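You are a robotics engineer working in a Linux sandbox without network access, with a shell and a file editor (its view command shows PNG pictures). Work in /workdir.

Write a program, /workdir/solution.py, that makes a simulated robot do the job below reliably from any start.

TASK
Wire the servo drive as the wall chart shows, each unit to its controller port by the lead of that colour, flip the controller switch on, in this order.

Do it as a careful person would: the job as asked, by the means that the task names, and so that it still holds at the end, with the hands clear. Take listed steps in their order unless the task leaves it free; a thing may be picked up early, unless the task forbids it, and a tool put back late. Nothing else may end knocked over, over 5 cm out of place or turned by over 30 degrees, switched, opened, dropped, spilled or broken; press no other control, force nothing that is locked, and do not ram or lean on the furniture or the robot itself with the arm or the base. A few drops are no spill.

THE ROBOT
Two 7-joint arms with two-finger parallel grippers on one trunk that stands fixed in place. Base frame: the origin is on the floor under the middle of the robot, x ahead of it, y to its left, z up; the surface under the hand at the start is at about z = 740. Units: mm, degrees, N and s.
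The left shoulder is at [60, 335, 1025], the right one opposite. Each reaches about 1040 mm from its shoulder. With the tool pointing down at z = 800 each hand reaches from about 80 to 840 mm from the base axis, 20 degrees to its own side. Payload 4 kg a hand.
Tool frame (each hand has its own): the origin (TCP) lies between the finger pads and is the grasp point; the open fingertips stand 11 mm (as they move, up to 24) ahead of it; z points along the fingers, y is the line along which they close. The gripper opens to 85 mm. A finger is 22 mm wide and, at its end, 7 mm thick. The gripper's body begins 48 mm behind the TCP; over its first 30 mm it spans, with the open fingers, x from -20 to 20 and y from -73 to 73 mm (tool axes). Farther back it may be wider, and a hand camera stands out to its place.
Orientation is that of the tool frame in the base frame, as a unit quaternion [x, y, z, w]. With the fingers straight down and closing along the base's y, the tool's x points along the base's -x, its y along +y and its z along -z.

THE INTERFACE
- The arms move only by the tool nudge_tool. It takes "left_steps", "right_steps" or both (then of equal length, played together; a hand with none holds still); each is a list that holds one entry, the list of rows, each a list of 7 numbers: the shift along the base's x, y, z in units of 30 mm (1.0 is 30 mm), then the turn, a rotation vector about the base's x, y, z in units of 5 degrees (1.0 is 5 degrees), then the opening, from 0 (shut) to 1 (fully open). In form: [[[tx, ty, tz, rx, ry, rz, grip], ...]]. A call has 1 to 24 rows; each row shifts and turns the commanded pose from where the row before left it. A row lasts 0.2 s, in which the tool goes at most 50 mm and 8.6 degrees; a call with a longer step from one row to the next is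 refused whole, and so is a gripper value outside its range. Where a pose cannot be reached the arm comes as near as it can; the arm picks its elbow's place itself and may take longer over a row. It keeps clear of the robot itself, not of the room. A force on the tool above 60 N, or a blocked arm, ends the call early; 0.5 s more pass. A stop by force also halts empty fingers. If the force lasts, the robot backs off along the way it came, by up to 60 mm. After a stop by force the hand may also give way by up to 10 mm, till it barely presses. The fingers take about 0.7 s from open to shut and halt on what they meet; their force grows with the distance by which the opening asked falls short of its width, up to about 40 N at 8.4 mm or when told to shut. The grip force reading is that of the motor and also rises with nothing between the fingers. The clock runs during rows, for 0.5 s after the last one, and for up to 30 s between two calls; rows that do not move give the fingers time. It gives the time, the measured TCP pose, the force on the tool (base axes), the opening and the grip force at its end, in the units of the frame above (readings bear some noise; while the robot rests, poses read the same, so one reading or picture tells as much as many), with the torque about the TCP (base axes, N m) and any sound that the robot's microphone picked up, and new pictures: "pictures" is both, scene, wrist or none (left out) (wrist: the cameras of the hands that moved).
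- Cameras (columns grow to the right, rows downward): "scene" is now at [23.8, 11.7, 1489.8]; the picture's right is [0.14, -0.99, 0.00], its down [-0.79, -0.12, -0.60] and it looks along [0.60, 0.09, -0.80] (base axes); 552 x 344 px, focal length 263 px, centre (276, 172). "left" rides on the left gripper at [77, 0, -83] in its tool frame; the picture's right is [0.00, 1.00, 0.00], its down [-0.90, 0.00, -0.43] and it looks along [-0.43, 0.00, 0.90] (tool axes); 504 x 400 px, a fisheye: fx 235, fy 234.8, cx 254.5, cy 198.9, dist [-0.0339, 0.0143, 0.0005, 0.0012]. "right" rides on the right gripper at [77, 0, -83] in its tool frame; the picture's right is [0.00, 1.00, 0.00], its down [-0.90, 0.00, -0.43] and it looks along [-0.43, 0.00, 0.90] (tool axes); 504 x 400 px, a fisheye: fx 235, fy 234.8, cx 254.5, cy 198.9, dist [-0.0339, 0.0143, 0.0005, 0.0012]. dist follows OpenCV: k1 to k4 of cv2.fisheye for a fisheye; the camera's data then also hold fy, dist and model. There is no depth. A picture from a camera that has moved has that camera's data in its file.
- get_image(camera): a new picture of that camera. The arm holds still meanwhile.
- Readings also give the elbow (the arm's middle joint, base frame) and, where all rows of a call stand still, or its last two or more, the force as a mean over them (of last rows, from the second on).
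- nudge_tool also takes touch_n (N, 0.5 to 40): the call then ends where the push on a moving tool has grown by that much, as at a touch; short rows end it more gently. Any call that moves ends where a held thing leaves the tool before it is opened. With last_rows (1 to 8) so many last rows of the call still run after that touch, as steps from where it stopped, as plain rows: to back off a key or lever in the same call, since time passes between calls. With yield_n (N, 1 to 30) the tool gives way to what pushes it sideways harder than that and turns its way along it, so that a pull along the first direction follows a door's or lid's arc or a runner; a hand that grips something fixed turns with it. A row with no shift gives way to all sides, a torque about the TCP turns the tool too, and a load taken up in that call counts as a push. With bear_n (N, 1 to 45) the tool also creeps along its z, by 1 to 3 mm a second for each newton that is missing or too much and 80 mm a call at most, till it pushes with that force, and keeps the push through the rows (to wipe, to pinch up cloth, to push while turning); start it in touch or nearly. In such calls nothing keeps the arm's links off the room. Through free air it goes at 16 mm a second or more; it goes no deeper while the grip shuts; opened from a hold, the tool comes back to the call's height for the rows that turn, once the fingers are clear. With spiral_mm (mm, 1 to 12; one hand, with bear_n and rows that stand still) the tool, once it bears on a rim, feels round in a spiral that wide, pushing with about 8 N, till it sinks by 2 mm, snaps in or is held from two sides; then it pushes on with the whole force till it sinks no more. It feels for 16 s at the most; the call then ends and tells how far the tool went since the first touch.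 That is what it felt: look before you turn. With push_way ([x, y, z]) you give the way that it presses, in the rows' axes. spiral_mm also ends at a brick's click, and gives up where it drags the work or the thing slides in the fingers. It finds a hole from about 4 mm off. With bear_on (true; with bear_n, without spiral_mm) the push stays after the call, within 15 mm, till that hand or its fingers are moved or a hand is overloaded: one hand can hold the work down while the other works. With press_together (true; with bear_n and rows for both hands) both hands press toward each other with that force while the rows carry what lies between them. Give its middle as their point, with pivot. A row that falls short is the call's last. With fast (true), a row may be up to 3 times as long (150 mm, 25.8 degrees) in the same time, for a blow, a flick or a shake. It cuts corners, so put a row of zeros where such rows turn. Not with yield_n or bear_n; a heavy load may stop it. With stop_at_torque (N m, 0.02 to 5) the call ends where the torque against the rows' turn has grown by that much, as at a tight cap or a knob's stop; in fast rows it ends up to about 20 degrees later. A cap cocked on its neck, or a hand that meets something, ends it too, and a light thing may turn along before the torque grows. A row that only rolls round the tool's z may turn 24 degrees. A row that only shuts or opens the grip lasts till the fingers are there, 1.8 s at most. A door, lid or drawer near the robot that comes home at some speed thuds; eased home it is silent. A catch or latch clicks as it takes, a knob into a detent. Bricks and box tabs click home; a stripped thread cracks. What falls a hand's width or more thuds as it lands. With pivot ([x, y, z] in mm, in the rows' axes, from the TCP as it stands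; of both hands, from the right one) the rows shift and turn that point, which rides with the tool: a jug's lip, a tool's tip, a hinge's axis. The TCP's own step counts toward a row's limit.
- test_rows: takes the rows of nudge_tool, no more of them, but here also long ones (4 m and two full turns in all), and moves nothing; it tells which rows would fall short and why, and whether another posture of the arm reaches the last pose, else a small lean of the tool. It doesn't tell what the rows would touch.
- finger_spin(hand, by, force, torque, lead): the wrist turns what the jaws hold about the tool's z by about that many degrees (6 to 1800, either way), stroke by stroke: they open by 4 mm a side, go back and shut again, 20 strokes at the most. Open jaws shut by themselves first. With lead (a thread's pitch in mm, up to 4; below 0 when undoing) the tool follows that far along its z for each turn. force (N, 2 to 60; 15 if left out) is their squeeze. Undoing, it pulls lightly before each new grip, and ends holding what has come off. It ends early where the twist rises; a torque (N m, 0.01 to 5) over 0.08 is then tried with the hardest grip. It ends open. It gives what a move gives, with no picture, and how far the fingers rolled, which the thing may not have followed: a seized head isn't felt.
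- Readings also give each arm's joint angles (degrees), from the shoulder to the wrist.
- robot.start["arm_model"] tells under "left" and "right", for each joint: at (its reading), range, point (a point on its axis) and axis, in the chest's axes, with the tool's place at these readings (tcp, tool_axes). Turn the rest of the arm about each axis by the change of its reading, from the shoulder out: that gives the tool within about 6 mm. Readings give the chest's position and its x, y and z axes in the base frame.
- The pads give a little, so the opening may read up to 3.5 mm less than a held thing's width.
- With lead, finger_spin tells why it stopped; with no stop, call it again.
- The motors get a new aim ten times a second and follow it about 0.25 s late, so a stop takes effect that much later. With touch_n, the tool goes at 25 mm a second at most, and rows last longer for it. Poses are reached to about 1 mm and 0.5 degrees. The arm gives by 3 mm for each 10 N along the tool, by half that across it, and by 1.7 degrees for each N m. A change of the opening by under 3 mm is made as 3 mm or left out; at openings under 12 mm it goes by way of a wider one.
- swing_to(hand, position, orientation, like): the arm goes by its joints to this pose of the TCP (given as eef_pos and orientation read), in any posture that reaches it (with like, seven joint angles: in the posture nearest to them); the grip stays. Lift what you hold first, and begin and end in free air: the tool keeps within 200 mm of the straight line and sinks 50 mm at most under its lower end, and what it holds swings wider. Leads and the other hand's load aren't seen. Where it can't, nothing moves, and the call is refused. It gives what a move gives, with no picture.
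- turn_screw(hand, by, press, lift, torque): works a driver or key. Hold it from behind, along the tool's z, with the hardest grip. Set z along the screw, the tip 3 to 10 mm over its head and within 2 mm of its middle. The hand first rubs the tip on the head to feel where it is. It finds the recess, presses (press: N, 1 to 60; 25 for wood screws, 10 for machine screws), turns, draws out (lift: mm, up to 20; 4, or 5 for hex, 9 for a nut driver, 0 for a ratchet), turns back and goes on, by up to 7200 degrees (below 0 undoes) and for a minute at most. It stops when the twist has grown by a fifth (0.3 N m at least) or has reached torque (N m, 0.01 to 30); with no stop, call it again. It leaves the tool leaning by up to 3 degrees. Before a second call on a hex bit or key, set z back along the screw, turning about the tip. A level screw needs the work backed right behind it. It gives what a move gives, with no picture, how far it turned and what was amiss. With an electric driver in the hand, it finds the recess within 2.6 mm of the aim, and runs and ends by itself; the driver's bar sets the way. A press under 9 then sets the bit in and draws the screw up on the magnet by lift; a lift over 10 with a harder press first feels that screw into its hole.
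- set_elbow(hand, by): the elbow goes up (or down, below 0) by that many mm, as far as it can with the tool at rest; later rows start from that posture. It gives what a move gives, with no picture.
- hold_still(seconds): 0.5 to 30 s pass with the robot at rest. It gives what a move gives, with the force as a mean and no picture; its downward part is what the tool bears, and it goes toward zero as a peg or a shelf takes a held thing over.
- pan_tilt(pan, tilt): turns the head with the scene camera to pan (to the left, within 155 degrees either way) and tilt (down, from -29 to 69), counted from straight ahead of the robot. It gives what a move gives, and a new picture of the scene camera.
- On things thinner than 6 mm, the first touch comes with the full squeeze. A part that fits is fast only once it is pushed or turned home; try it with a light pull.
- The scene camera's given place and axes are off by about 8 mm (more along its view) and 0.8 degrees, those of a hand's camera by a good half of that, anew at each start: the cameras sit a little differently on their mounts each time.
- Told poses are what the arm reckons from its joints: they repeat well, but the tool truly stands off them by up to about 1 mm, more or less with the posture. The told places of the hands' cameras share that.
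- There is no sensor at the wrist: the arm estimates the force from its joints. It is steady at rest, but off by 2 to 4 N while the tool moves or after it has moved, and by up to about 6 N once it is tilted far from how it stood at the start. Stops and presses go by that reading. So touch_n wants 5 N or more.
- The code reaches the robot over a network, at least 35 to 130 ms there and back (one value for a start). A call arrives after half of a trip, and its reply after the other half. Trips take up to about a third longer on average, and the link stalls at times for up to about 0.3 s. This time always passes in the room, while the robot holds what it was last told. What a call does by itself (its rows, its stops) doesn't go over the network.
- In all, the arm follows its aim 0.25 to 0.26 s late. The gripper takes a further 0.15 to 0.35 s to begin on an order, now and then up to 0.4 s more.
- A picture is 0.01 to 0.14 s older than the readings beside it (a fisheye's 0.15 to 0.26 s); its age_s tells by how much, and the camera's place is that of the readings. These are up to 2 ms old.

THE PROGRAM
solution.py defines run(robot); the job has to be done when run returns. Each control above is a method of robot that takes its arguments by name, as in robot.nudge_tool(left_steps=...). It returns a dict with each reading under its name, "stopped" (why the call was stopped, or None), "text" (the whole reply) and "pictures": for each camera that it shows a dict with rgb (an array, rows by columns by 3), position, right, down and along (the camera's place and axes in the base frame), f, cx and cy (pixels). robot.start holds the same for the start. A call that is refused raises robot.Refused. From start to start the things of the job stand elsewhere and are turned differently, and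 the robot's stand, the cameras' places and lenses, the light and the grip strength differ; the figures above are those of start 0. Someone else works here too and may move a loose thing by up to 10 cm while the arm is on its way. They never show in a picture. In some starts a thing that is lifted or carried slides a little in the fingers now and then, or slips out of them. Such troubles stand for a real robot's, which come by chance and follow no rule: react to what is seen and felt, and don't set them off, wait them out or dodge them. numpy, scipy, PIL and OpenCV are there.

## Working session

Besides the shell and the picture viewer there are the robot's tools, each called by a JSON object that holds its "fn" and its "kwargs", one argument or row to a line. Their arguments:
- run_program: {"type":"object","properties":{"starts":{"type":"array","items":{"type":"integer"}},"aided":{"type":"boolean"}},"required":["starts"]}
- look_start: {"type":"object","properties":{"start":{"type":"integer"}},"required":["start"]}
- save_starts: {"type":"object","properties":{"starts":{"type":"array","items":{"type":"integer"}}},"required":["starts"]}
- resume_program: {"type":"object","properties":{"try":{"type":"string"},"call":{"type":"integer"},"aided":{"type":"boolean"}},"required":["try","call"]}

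Start 0 reads:
t: 0.0
left_eef_pos: [437.9, 140.4, 1083.4]
left_orientation: [0.0, 1.0, 0.0, 0.0]
left_wrist_force: [0.0, 0.0, 0.0]
left_moment: [0.0, 0.0, 0.0]
left_finger_gap: 85.0
left_finger_force: 0.1
left_joint angles: [-1.9, 19.8, -41.1, 80.6, 12.9, 84.4, 141.2]
left_elbow: [198.0, 340.9, 1422.0]
right_eef_pos: [353.8, -127.3, 1186.9]
right_orientation: [0.0, 1.0, 0.0, 0.0]
right_wrist_force: [0.0, 0.0, 0.0]
right_moment: [0.0, 0.0, 0.0]
right_finger_gap: 85.0
right_finger_force: 0.0
right_joint angles: [31.4, 6.5, -3.6, 73.7, 0.4, 99.8, 145.2]
right_elbow: [103.1, -310.0, 1442.8]
chest position: [-0.0, -0.2, 1024.7]
chest axes: [[1.0, 0.0, 0.0], [0.0, 1.0, 0.0], [0.0, 0.0, 1.0]]
head pan, tilt: [8.3, 52.8]
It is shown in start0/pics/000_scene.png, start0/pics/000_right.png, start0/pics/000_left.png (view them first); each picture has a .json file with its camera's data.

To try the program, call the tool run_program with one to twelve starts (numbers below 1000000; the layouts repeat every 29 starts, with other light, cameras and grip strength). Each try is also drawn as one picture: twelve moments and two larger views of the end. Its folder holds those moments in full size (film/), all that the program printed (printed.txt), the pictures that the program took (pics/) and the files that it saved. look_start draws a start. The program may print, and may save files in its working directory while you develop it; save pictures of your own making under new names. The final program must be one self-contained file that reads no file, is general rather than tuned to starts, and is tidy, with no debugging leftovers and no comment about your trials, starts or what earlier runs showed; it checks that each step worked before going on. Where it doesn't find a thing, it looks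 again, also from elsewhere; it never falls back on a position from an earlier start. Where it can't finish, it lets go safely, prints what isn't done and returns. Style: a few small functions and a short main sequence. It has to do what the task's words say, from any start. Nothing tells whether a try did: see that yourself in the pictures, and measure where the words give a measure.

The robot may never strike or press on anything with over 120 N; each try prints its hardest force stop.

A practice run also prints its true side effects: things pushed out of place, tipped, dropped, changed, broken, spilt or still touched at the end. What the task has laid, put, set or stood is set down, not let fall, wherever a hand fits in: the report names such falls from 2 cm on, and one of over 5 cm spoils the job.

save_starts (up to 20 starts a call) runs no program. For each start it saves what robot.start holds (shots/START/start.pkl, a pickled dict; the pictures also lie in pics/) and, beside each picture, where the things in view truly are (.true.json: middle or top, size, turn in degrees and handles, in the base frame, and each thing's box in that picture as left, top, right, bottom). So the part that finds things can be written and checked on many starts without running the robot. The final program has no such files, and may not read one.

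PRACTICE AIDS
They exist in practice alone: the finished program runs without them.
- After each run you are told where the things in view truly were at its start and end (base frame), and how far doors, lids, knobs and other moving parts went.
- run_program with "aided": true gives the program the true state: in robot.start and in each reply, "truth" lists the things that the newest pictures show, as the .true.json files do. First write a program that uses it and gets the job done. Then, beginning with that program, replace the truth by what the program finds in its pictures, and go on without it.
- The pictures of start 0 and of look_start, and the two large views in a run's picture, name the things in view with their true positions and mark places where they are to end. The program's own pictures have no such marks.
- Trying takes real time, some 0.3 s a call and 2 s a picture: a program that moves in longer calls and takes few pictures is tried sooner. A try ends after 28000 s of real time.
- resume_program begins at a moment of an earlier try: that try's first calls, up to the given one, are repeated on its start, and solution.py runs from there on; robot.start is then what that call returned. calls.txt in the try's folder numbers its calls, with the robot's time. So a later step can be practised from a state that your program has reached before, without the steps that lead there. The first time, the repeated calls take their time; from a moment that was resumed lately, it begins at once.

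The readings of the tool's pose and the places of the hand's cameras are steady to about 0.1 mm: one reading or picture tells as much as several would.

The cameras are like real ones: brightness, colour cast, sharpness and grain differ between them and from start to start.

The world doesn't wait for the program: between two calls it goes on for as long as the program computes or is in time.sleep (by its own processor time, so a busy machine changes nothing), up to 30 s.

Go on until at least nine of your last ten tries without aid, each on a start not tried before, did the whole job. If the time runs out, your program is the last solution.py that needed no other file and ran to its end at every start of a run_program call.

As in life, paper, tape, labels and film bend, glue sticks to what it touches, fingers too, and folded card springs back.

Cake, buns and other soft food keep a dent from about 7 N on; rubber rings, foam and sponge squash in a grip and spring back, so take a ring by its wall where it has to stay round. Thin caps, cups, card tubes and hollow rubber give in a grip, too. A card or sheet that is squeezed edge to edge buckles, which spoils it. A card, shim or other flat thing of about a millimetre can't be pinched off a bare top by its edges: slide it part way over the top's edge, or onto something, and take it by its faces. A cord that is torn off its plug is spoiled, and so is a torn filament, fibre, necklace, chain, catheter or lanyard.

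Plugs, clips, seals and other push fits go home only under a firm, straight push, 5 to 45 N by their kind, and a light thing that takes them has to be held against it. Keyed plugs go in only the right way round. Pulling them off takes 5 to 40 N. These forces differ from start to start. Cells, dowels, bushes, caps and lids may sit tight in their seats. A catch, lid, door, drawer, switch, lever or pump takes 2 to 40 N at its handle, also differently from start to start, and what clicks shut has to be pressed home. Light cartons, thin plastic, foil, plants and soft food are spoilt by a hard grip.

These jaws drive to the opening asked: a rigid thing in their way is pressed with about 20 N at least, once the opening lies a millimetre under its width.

```bash
cd /workdir; ls -laR . | head -50; cat start0/pics/*.json; nproc; free -g; python3 -c "import cv2,scipy,numpy;print(cv2.__version__,scipy.__version__,numpy.__version__)"
```

```text
.:
total 16
drwxr-xr-x  4 agent agent 4096 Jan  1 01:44 .
drwxr-xr-x 22 root  root  4096 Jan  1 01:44 ..
drwxr-xr-x  2 agent agent 4096 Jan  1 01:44 pics
drwxr-xr-x  3 agent agent 4096 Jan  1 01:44 start0

./pics:
total 8
drwxr-xr-x 2 agent agent 4096 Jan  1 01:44 .
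drwxr-xr-x 4 agent agent 4096 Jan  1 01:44 ..

./start0:
total 12
drwxr-xr-x 3 agent agent 4096 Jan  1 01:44 .
drwxr-xr-x 4 agent agent 4096 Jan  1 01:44 ..
drwxr-xr-x 2 agent agent 4096 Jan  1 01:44 pics

./start0/pics:
total 880
drwxr-xr-x 2 agent agent   4096 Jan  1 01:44 .
drwxr-xr-x 3 agent agent   4096 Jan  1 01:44 ..
-rw-r--r-- 1 agent agent    270 Jan  1  1970 000_left.json
-rw-r--r-- 1 agent agent 261769 Jan  1  1970 000_left.png
-rw-r--r-- 1 agent agent    267 Jan  1  1970 000_right.json
-rw-r--r-- 1 agent agent 296704 Jan  1  1970 000_right.png
-rw-r--r-- 1 agent agent    194 Jan  1  1970 000_scene.json
-rw-r--r-- 1 agent agent 317848 Jan  1  1970 000_scene.png
{"position": [360.5, 140.8, 1165.3], "right": [-0.0015, 1.0, -0.0003], "down": [0.9029, 0.0015, 0.4297], "along": [0.4298, 0.0004, -0.9029], "f": 235.0, "cx": 254.5, "cy": 198.9, "fy": 234.8, "dist": [-0.0339, 0.0143, 0.0005, 0.0012], "model": "fisheye", "age_s": 0.231}{"position": [276.2, -125.4, 1270.3], "right": [-0.0013, 1.0, 0.0], "down": [0.9032, 0.0011, 0.4292], "along": [0.4292, 0.0006, -0.9032], "f": 235.0, "cx": 254.5, "cy": 198.9, "fy": 234.8, "dist": [-0.0339, 0.0143, 0.0005, 0.0012], "model": "fisheye", "age_s": 0.199}{"position": [23.8, 11.7, 1489.8], "right": [0.1446, -0.9895, 0.0], "down": [-0.7885, -0.1152, -0.6041], "along": [0.5977, 0.0873, -0.7969], "f": 262.8, "cx": 276.0, "cy": 172.0, "age_s": 0.031}2
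               total        used        free      shared  buff/cache   available
Mem:               3           0           3           0           0           3
Swap:              0           0           0
4.12.0 1.16.1 2.3.5
```

View /workdir/start0/pics/000_scene.png

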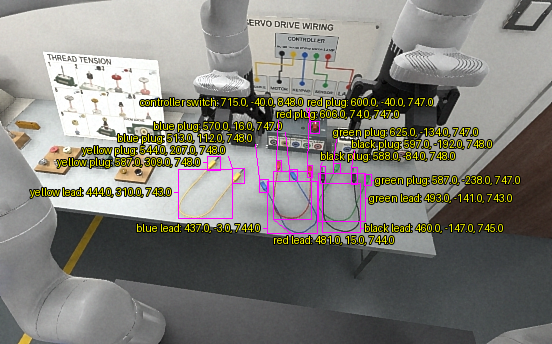

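View /workdir/start0/pics/000_left.png

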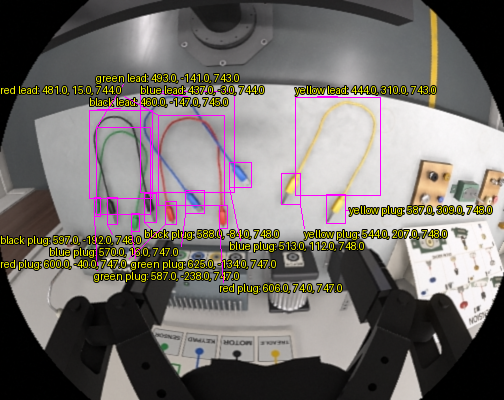

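View /workdir/start0/pics/000_right.png

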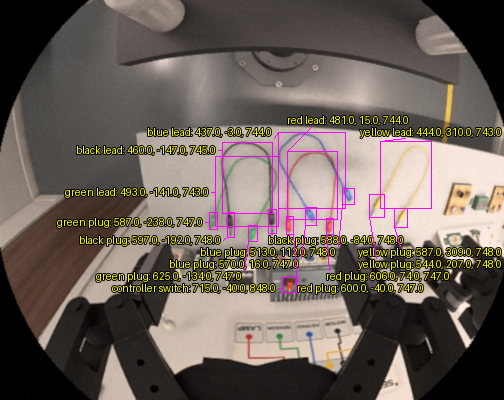

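{"fn": "save_starts", "kwargs": {
  "starts": [0,1,2,3,4,5,6,7,8,9,10,11,12,13,14,15,16,17,18,19]
}}

```text
shots/0: start.pkl, pics/000_scene.true.json, pics/000_right.true.json, pics/000_left.true.json
shots/1: start.pkl, pics/000_scene.true.json, pics/000_right.true.json, pics/000_left.true.json
shots/2: start.pkl, pics/000_scene.true.json, pics/000_right.true.json, pics/000_left.true.json
shots/3: start.pkl, pics/000_scene.true.json, pics/000_right.true.json, pics/000_left.true.json
shots/4: start.pkl, pics/000_scene.true.json, pics/000_right.true.json, pics/000_left.true.json
shots/5: start.pkl, pics/000_scene.true.json, pics/000_right.true.json, pics/000_left.true.json
shots/6: start.pkl, pics/000_scene.true.json, pics/000_right.true.json, pics/000_left.true.json
shots/7: start.pkl, pics/000_scene.true.json, pics/000_right.true.json, pics/000_left.true.json
shots/8: start.pkl, pics/000_scene.true.json, pics/000_right.true.json, pics/000_left.true.json
shots/9: start.pkl, pics/000_scene.true.json, pics/000_right.true.json, pics/000_left.true.json
shots/10: start.pkl, pics/000_scene.true.json, pics/000_right.true.json, pics/000_left.true.json
shots/11: start.pkl, pics/000_scene.true.json, pics/000_right.true.json, pics/000_left.true.json
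shots/12: start.pkl, pics/000_scene.true.json, pics/000_right.true.json, pics/000_left.true.json
shots/13: start.pkl, pics/000_scene.true.json, pics/000_right.true.json, pics/000_left.true.json
shots/14: start.pkl, pics/000_scene.true.json, pics/000_right.true.json, pics/000_left.true.json
shots/15: start.pkl, pics/000_scene.true.json, pics/000_right.true.json, pics/000_left.true.json
shots/16: start.pkl, pics/000_scene.true.json, pics/000_right.true.json, pics/000_left.true.json
shots/17: start.pkl, pics/000_scene.true.json, pics/000_right.true.json, pics/000_left.true.json
shots/18: start.pkl, pics/000_scene.true.json, pics/000_right.true.json, pics/000_left.true.json
shots/19: start.pkl, pics/000_scene.true.json, pics/000_right.true.json, pics/000_left.true.json
```

{"fn": "save_starts", "kwargs": {
  "starts": [20,21,22,23,24,25,26,27,28]
}}

```text
shots/20: start.pkl, pics/000_scene.true.json, pics/000_right.true.json, pics/000_left.true.json
shots/21: start.pkl, pics/000_scene.true.json, pics/000_right.true.json, pics/000_left.true.json
shots/22: start.pkl, pics/000_scene.true.json, pics/000_right.true.json, pics/000_left.true.json
shots/23: start.pkl, pics/000_scene.true.json, pics/000_right.true.json, pics/000_left.true.json
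shots/24: start.pkl, pics/000_scene.true.json, pics/000_right.true.json, pics/000_left.true.json
shots/25: start.pkl, pics/000_scene.true.json, pics/000_right.true.json, pics/000_left.true.json
shots/26: start.pkl, pics/000_scene.true.json, pics/000_right.true.json, pics/000_left.true.json
shots/27: start.pkl, pics/000_scene.true.json, pics/000_right.true.json, pics/000_left.true.json
shots/28: start.pkl, pics/000_scene.true.json, pics/000_right.true.json, pics/000_left.true.json
```

```bash
cd /workdir; ls shots/0/pics; cat shots/0/pics/000_scene.true.json; echo; cat shots/0/pics/000_right.true.json; python3 -c "
import pickle
d=pickle.load(open('shots/0/start.pkl','rb'))
for k,v in d.items():
    if k!='pictures': print(k, v)
print({k:{kk:(vv if kk!='rgb' else vv.shape) for kk,vv in v.items()} for k,v in d['pictures'].items()})
"
```

```text
000_left.json
000_left.png
000_left.true.json
000_right.json
000_right.png
000_right.true.json
000_scene.json
000_scene.png
000_scene.true.json
{"time_s": 0.0, "things": [{"name": "black lead", "centre": [460.0, -147.0, 745.0], "corners": [[403.0, -106.0, 745.0], [402.0, -191.0, 743.0], [563.0, -193.0, 748.0], [554.0, -87.0, 748.0]], "top_z": 748.0, "box": [322, 183, 360, 232]}, {"name": "black plug", "centre": [588.0, -84.0, 748.0], "size": [16.0, 16.0, 72.0], "yaw": -86.0, "tilt": 90, "foot_top_z": [740.0, 756.0], "box": [320, 166, 325, 183]}, {"name": "black plug", "centre": [597.0, -192.0, 748.0], "size": [16.0, 16.0, 72.0], "yaw": -89.0, "tilt": 90, "foot_top_z": [740.0, 756.0], "box": [351, 167, 357, 184]}, {"name": "yellow lead", "centre": [444.0, 310.0, 743.0], "corners": [[373.0, 298.0, 742.0], [513.0, 221.0, 748.0], [556.0, 322.0, 748.0], [398.0, 370.0, 742.0]], "top_z": 748.0, "box": [178, 169, 232, 218]}, {"name": "yellow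 plug", "centre": [587.0, 309.0, 748.0], "size": [16.0, 16.0, 72.0], "yaw": -113.0, "tilt": 90, "foot_top_z": [740.0, 756.0], "box": [207, 156, 220, 170]}, {"name": "yellow plug", "centre": [544.0, 207.0, 748.0], "size": [16.0, 16.0, 72.0], "yaw": -113.0, "tilt": 90, "foot_top_z": [740.0, 756.0], "box": [232, 168, 244, 183]}, {"name": "blue lead", "centre": [437.0, -3.0, 744.0], "corners": [[364.0, -6.0, 742.0], [405.0, -70.0, 743.0], [549.0, 3.0, 747.0], [492.0, 97.0, 748.0]], "top_z": 748.0, "box": [267, 181, 317, 233]}, {"name": "blue plug", "centre": [513.0, 112.0, 748.0], "size": [15.0, 15.0, 55.0], "yaw": -55.0, "tilt": 89, "foot_top_z": [740.0, 756.0], "box": [259, 179, 268, 192]}, {"name": "blue plug", "centre": [570.0, 16.0, 747.0], "size": [15.0, 15.0, 55.0], "yaw": -59.0, "tilt": 90, "foot_top_z": [740.0, 755.0], "box": [289, 169, 297, 181]}, {"name": "green lead", "centre": [493.0, -141.0, 743.0], "corners": [[424.0, -160.0, 742.0], [565.0, -229.0, 747.0], [603.0, -126.0, 747.0], [459.0, -78.0, 742.0]], "top_z": 747.0, "box": [318, 173, 365, 221]}, {"name": "green plug", "centre": [625.0, -134.0, 747.0], "size": [15.0, 15.0, 52.0], "yaw": -111.0, "tilt": 90, "foot_top_z": [740.0, 755.0], "box": [333, 163, 340, 173]}, {"name": "green plug", "centre": [587.0, -238.0, 747.0], "size": [15.0, 15.0, 52.0], "yaw": -110.0, "tilt": 90, "foot_top_z": [740.0, 755.0], "box": [364, 174, 371, 185]}, {"name": "red lead", "centre": [481.0, 15.0, 744.0], "corners": [[416.0, 51.0, 746.0], [420.0, -22.0, 744.0], [576.0, -42.0, 747.0], [582.0, 74.0, 747.0]], "top_z": 747.0, "box": [273, 171, 311, 219]}, {"name": "red plug", "centre": [606.0, 74.0, 747.0], "size": [15.0, 15.0, 52.0], "yaw": -89.0, "tilt": 90, "foot_top_z": [740.0, 755.0], "box": [276, 160, 281, 171]}, {"name": "red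 plug", "centre": [600.0, -40.0, 747.0], "size": [15.0, 15.0, 52.0], "yaw": -84.0, "tilt": 90, "foot_top_z": [740.0, 755.0], "box": [307, 165, 312, 177]}, {"name": "controller switch", "centre": [715.0, -40.0, 848.0], "handles": [[715.0, -40.0, 853.0]], "moves": "turns", "axis": [0.0, 0.0, -1.0], "pivot": [715.0, -40.0, 838.0], "now": 0.0, "shut_open": [0.0, 90.0], "box": [310, 121, 319, 133]}]}
{"time_s": 0.0, "things": [{"name": "black lead", "centre": [460.0, -147.0, 745.0], "corners": [[403.0, -106.0, 745.0], [402.0, -191.0, 743.0], [563.0, -193.0, 748.0], [554.0, -87.0, 748.0]], "top_z": 748.0, "box": [222, 142, 272, 213]}, {"name": "black plug", "centre": [588.0, -84.0, 748.0], "size": [16.0, 16.0, 72.0], "yaw": -86.0, "tilt": 90, "foot_top_z": [740.0, 756.0], "box": [268, 209, 276, 233]}, {"name": "black plug", "centre": [597.0, -192.0, 748.0], "size": [16.0, 16.0, 72.0], "yaw": -89.0, "tilt": 90, "foot_top_z": [740.0, 756.0], "box": [227, 212, 234, 237]}, {"name": "yellow lead", "centre": [444.0, 310.0, 743.0], "corners": [[373.0, 298.0, 742.0], [513.0, 221.0, 748.0], [556.0, 322.0, 748.0], [398.0, 370.0, 742.0]], "top_z": 748.0, "box": [380, 141, 431, 208]}, {"name": "yellow plug", "centre": [587.0, 309.0, 748.0], "size": [16.0, 16.0, 72.0], "yaw": -113.0, "tilt": 90, "foot_top_z": [740.0, 756.0], "box": [394, 208, 407, 227]}, {"name": "yellow plug", "centre": [544.0, 207.0, 748.0], "size": [16.0, 16.0, 72.0], "yaw": -113.0, "tilt": 90, "foot_top_z": [740.0, 756.0], "box": [369, 194, 384, 217]}, {"name": "blue lead", "centre": [437.0, -3.0, 744.0], "corners": [[364.0, -6.0, 742.0], [405.0, -70.0, 743.0], [549.0, 3.0, 747.0], [492.0, 97.0, 748.0]], "top_z": 748.0, "box": [278, 132, 345, 208]}, {"name": "blue plug", "centre": [513.0, 112.0, 748.0], "size": [15.0,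 15.0, 55.0], "yaw": -55.0, "tilt": 89, "foot_top_z": [740.0, 756.0], "box": [342, 188, 354, 204]}, {"name": "blue plug", "centre": [570.0, 16.0, 747.0], "size": [15.0, 15.0, 55.0], "yaw": -59.0, "tilt": 90, "foot_top_z": [740.0, 755.0], "box": [305, 207, 316, 225]}, {"name": "green lead", "centre": [493.0, -141.0, 743.0], "corners": [[424.0, -160.0, 742.0], [565.0, -229.0, 747.0], [603.0, -126.0, 747.0], [459.0, -78.0, 742.0]], "top_z": 747.0, "box": [215, 156, 278, 226]}, {"name": "green plug", "centre": [625.0, -134.0, 747.0], "size": [15.0, 15.0, 52.0], "yaw": -111.0, "tilt": 90, "foot_top_z": [740.0, 755.0], "box": [248, 225, 257, 241]}, {"name": "green plug", "centre": [587.0, -238.0, 747.0], "size": [15.0, 15.0, 52.0], "yaw": -110.0, "tilt": 90, "foot_top_z": [740.0, 755.0], "box": [209, 212, 217, 229]}, {"name": "red lead", "centre": [481.0, 15.0, 744.0], "corners": [[416.0, 51.0, 746.0], [420.0, -22.0, 744.0], [576.0, -42.0, 747.0], [582.0, 74.0, 747.0]], "top_z": 747.0, "box": [287, 151, 337, 219]}, {"name": "red plug", "centre": [606.0, 74.0, 747.0], "size": [15.0, 15.0, 52.0], "yaw": -89.0, "tilt": 90, "foot_top_z": [740.0, 755.0], "box": [326, 218, 333, 234]}, {"name": "red plug", "centre": [600.0, -40.0, 747.0], "size": [15.0, 15.0, 52.0], "yaw": -84.0, "tilt": 90, "foot_top_z": [740.0, 755.0], "box": [286, 216, 293, 234]}, {"name": "controller switch", "centre": [715.0, -40.0, 848.0], "handles": [[715.0, -40.0, 853.0]], "moves": "turns", "axis": [0.0, 0.0, -1.0], "pivot": [715.0, -40.0, 838.0], "now": 0.0, "shut_open": [0.0, 90.0], "box": [282, 277, 296, 292]}]}stopped None
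text t: 0.0
left_eef_pos: [437.9, 140.4, 1083.4]
left_orientation: [0.0, 1.0, 0.0, 0.0]
left_wrist_force: [0.0, 0.0, 0.0]
left_moment: [0.0, 0.0, 0.0]
left_finger_gap: 85.0
left_finger_force: 0.1
left_joint angles: [-1.9, 19.8, -41.1, 80.6, 12.9, 84.4, 141.2]
left_elbow: [198.0, 340.9, 1422.0]
right_eef_pos: [353.8, -127.3, 1186.9]
right_orientation: [0.0, 1.0, 0.0, 0.0]
right_wrist_force: [0.0, 0.0, 0.0]
right_moment: [0.0, 0.0, 0.0]
right_finger_gap: 85.0
right_finger_force: 0.0
right_joint angles: [31.4, 6.5, -3.6, 73.7, 0.4, 99.8, 145.2]
right_elbow: [103.1, -310.0, 1442.8]
chest position: [-0.0, -0.2, 1024.7]
chest axes: [[1.0, 0.0, 0.0], [0.0, 1.0, 0.0], [0.0, 0.0, 1.0]]
head pan, tilt: [8.3, 52.8]
t 0.0
left_eef_pos [437.9, 140.4, 1083.4]
left_orientation [0.0, 1.0, 0.0, 0.0]
left_wrist_force [0.0, 0.0, 0.0]
left_moment [0.0, 0.0, 0.0]
left_finger_gap 85.0
left_finger_force 0.1
left_joint angles [-1.9, 19.8, -41.1, 80.6, 12.9, 84.4, 141.2]
left_elbow [198.0, 340.9, 1422.0]
right_eef_pos [353.8, -127.3, 1186.9]
right_orientation [0.0, 1.0, 0.0, 0.0]
right_wrist_force [0.0, 0.0, 0.0]
right_moment [0.0, 0.0, 0.0]
right_finger_gap 85.0
right_finger_force 0.0
right_joint angles [31.4, 6.5, -3.6, 73.7, 0.4, 99.8, 145.2]
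right_elbow [103.1, -310.0, 1442.8]
chest position [-0.0, -0.2, 1024.7]
chest axes [[1.0, 0.0, 0.0], [0.0, 1.0, 0.0], [0.0, 0.0, 1.0]]
head pan, tilt [8.3, 52.8]
arm_model {'left': {'at': [-1.86, 19.78, -41.11, 80.6, 12.94, 84.39, 141.17], 'range': [[-175.0, 175.0], [-126.0, 126.0], [-175.0, 175.0], [2.0, 145.0], [-175.0, 175.0], [-117.0, 117.0], [-175.0, 175.0]], 'point': [[60.0, 330.0, -128.4], [59.8, 335.4, 0.0], [130.8, 344.1, 198.0], [198.1, 341.5, 397.4], [356.0, 206.5, 378.4], [438.0, 140.3, 368.0], [437.9, 140.2, 200.6]], 'axis': [[0.0, 0.0, -1.0], [-0.0325, 0.9995, 0.0], [0.3382, 0.011, 0.941], [0.5939, 0.7732, -0.2225], [0.7754, -0.6238, -0.0979], [0.6268, 0.7792, 0.0004], [0.0002, 0.0004, -1.0]], 'slides': [False, False, False, False, False, False, False], 'tcp': [438.0, 140.3, 58.5], 'tool_axes': [[-1.0, -0.0002, -0.0002], [-0.0002, 1.0, 0.0004], [0.0002, 0.0004, -1.0]]}, 'right': {'at': [31.37, 6.55, -3.55, 73.67, 0.37, 99.79, 145.16], 'range': [[-175.0, 175.0], [-126.0, 126.0], [-175.0, 175.0], [2.0, 145.0], [-175.0, 175.0], [-117.0, 117.0], [-175.0, 175.0]], 'point': [[60.0, -330.0, -128.4], [62.8, -334.6, 0.0], [86.6, -327.5, 209.0], [103.4, -309.8, 418.1], [268.4, -187.3, 453.6], [354.0, -127.5, 471.6], [353.8, -127.3, 304.1]], 'axis': [[0.0, 0.0, 1.0], [-0.5205, 0.8539, 0.0], [-0.0974, -0.0594, -0.9935], [-0.5721, 0.8202, 0.0071], [-0.8089, -0.5628, -0.1701], [-0.5712, 0.8208, 0.0007], [0.0003, -0.0006, 1.0]], 'slides': [False, False, False, False, False, False, False], 'tcp': [353.8, -127.2, 162.1], 'tool_axes': [[-1.0, 0.0, 0.0003], [0.0, 1.0, 0.0006], [-0.0003, 0.0006, -1.0]]}}
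{'scene': {'position': array([  23.8,   11.7, 1489.8]), 'right': array([ 0.1446, -0.9895,  0.    ]), 'down': array([-0.7885, -0.1152, -0.6041]), 'along': array([ 0.5977,  0.0873, -0.7969]), 'f': 262.8, 'cx': 276.0, 'cy': 172.0, 'age_s': 0.031, 'rgb': (344, 552, 3)}, 'right': {'position': array([ 276.2, -125.4, 1270.3]), 'right': array([-0.0013,  1.    ,  0.    ]), 'down': array([0.9032, 0.0011, 0.4292]), 'along': array([ 4.292e-01,  6.000e-04, -9.032e-01]), 'f': 235.0, 'cx': 254.5, 'cy': 198.9, 'fy': 234.8, 'dist': array([-0.0339,  0.0143,  0.0005,  0.0012]), 'model': 'fisheye', 'age_s': 0.199, 'rgb': (400, 504, 3)}, 'left': {'position': array([ 360.5,  140.8, 1165.3]), 'right': array([-1.5e-03,  1.0e+00, -3.0e-04]), 'down': array([0.9029, 0.0015, 0.4297]), 'along': array([ 4.298e-01,  4.000e-04, -9.029e-01]), 'f': 235.0, 'cx': 254.5, 'cy': 198.9, 'fy': 234.8, 'dist': array([-0.0339,  0.0143,  0.0005,  0.0012]), 'model': 'fisheye', 'age_s': 0.231, 'rgb': (400, 504, 3)}}
```

```bash
cd /workdir; mkdir -p tmp; cat > tmp/up.py <<'E'
import sys,cv2,numpy as np
# up.py out scale files... [crop x0,y0,x1,y1]
def up(f,s,crop=None):
    im=cv2.imread(f)
    if crop: im=im[crop[1]:crop[3],crop[0]:crop[2]]
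    return cv2.resize(im,None,fx=s,fy=s,interpolation=cv2.INTER_CUBIC)
if __name__=='__main__':
    out=sys.argv[1]; s=float(sys.argv[2]); cols=int(sys.argv[3]); crop=None
    fs=sys.argv[4:]
    if ',' in fs[0]: crop=[int(v) for v in fs[0].split(',')]; fs=fs[1:]
    ims=[up(f,s,crop) for f in fs]
    h=max(i.shape[0] for i in ims); w=max(i.shape[1] for i in ims)
    rows=(len(ims)+cols-1)//cols
    M=np.zeros((rows*h,cols*w,3),np.uint8)
    for k,i in enumerate(ims):
        M[k//cols*h:k//cols*h+i.shape[0],k%cols*w:k%cols*w+i.shape[1]]=i
        if len(ims)>1: cv2.putText(M,fs[k][-32:],(k%cols*w+3,k//cols*h+14),0,0.45,(0,255,255),1)
    cv2.imwrite(out,M)
E
python3 tmp/up.py tmp/a.png 3 1 shots/0/pics/000_scene.png; python3 tmp/up.py tmp/b.png 3 1 shots/0/pics/000_left.png;  python3 tmp/up.py tmp/c.png 1.2 3 shots/{1,2,3,4,5,6,7,8,9}/pics/000_scene.png
```

```text
(no output)
```

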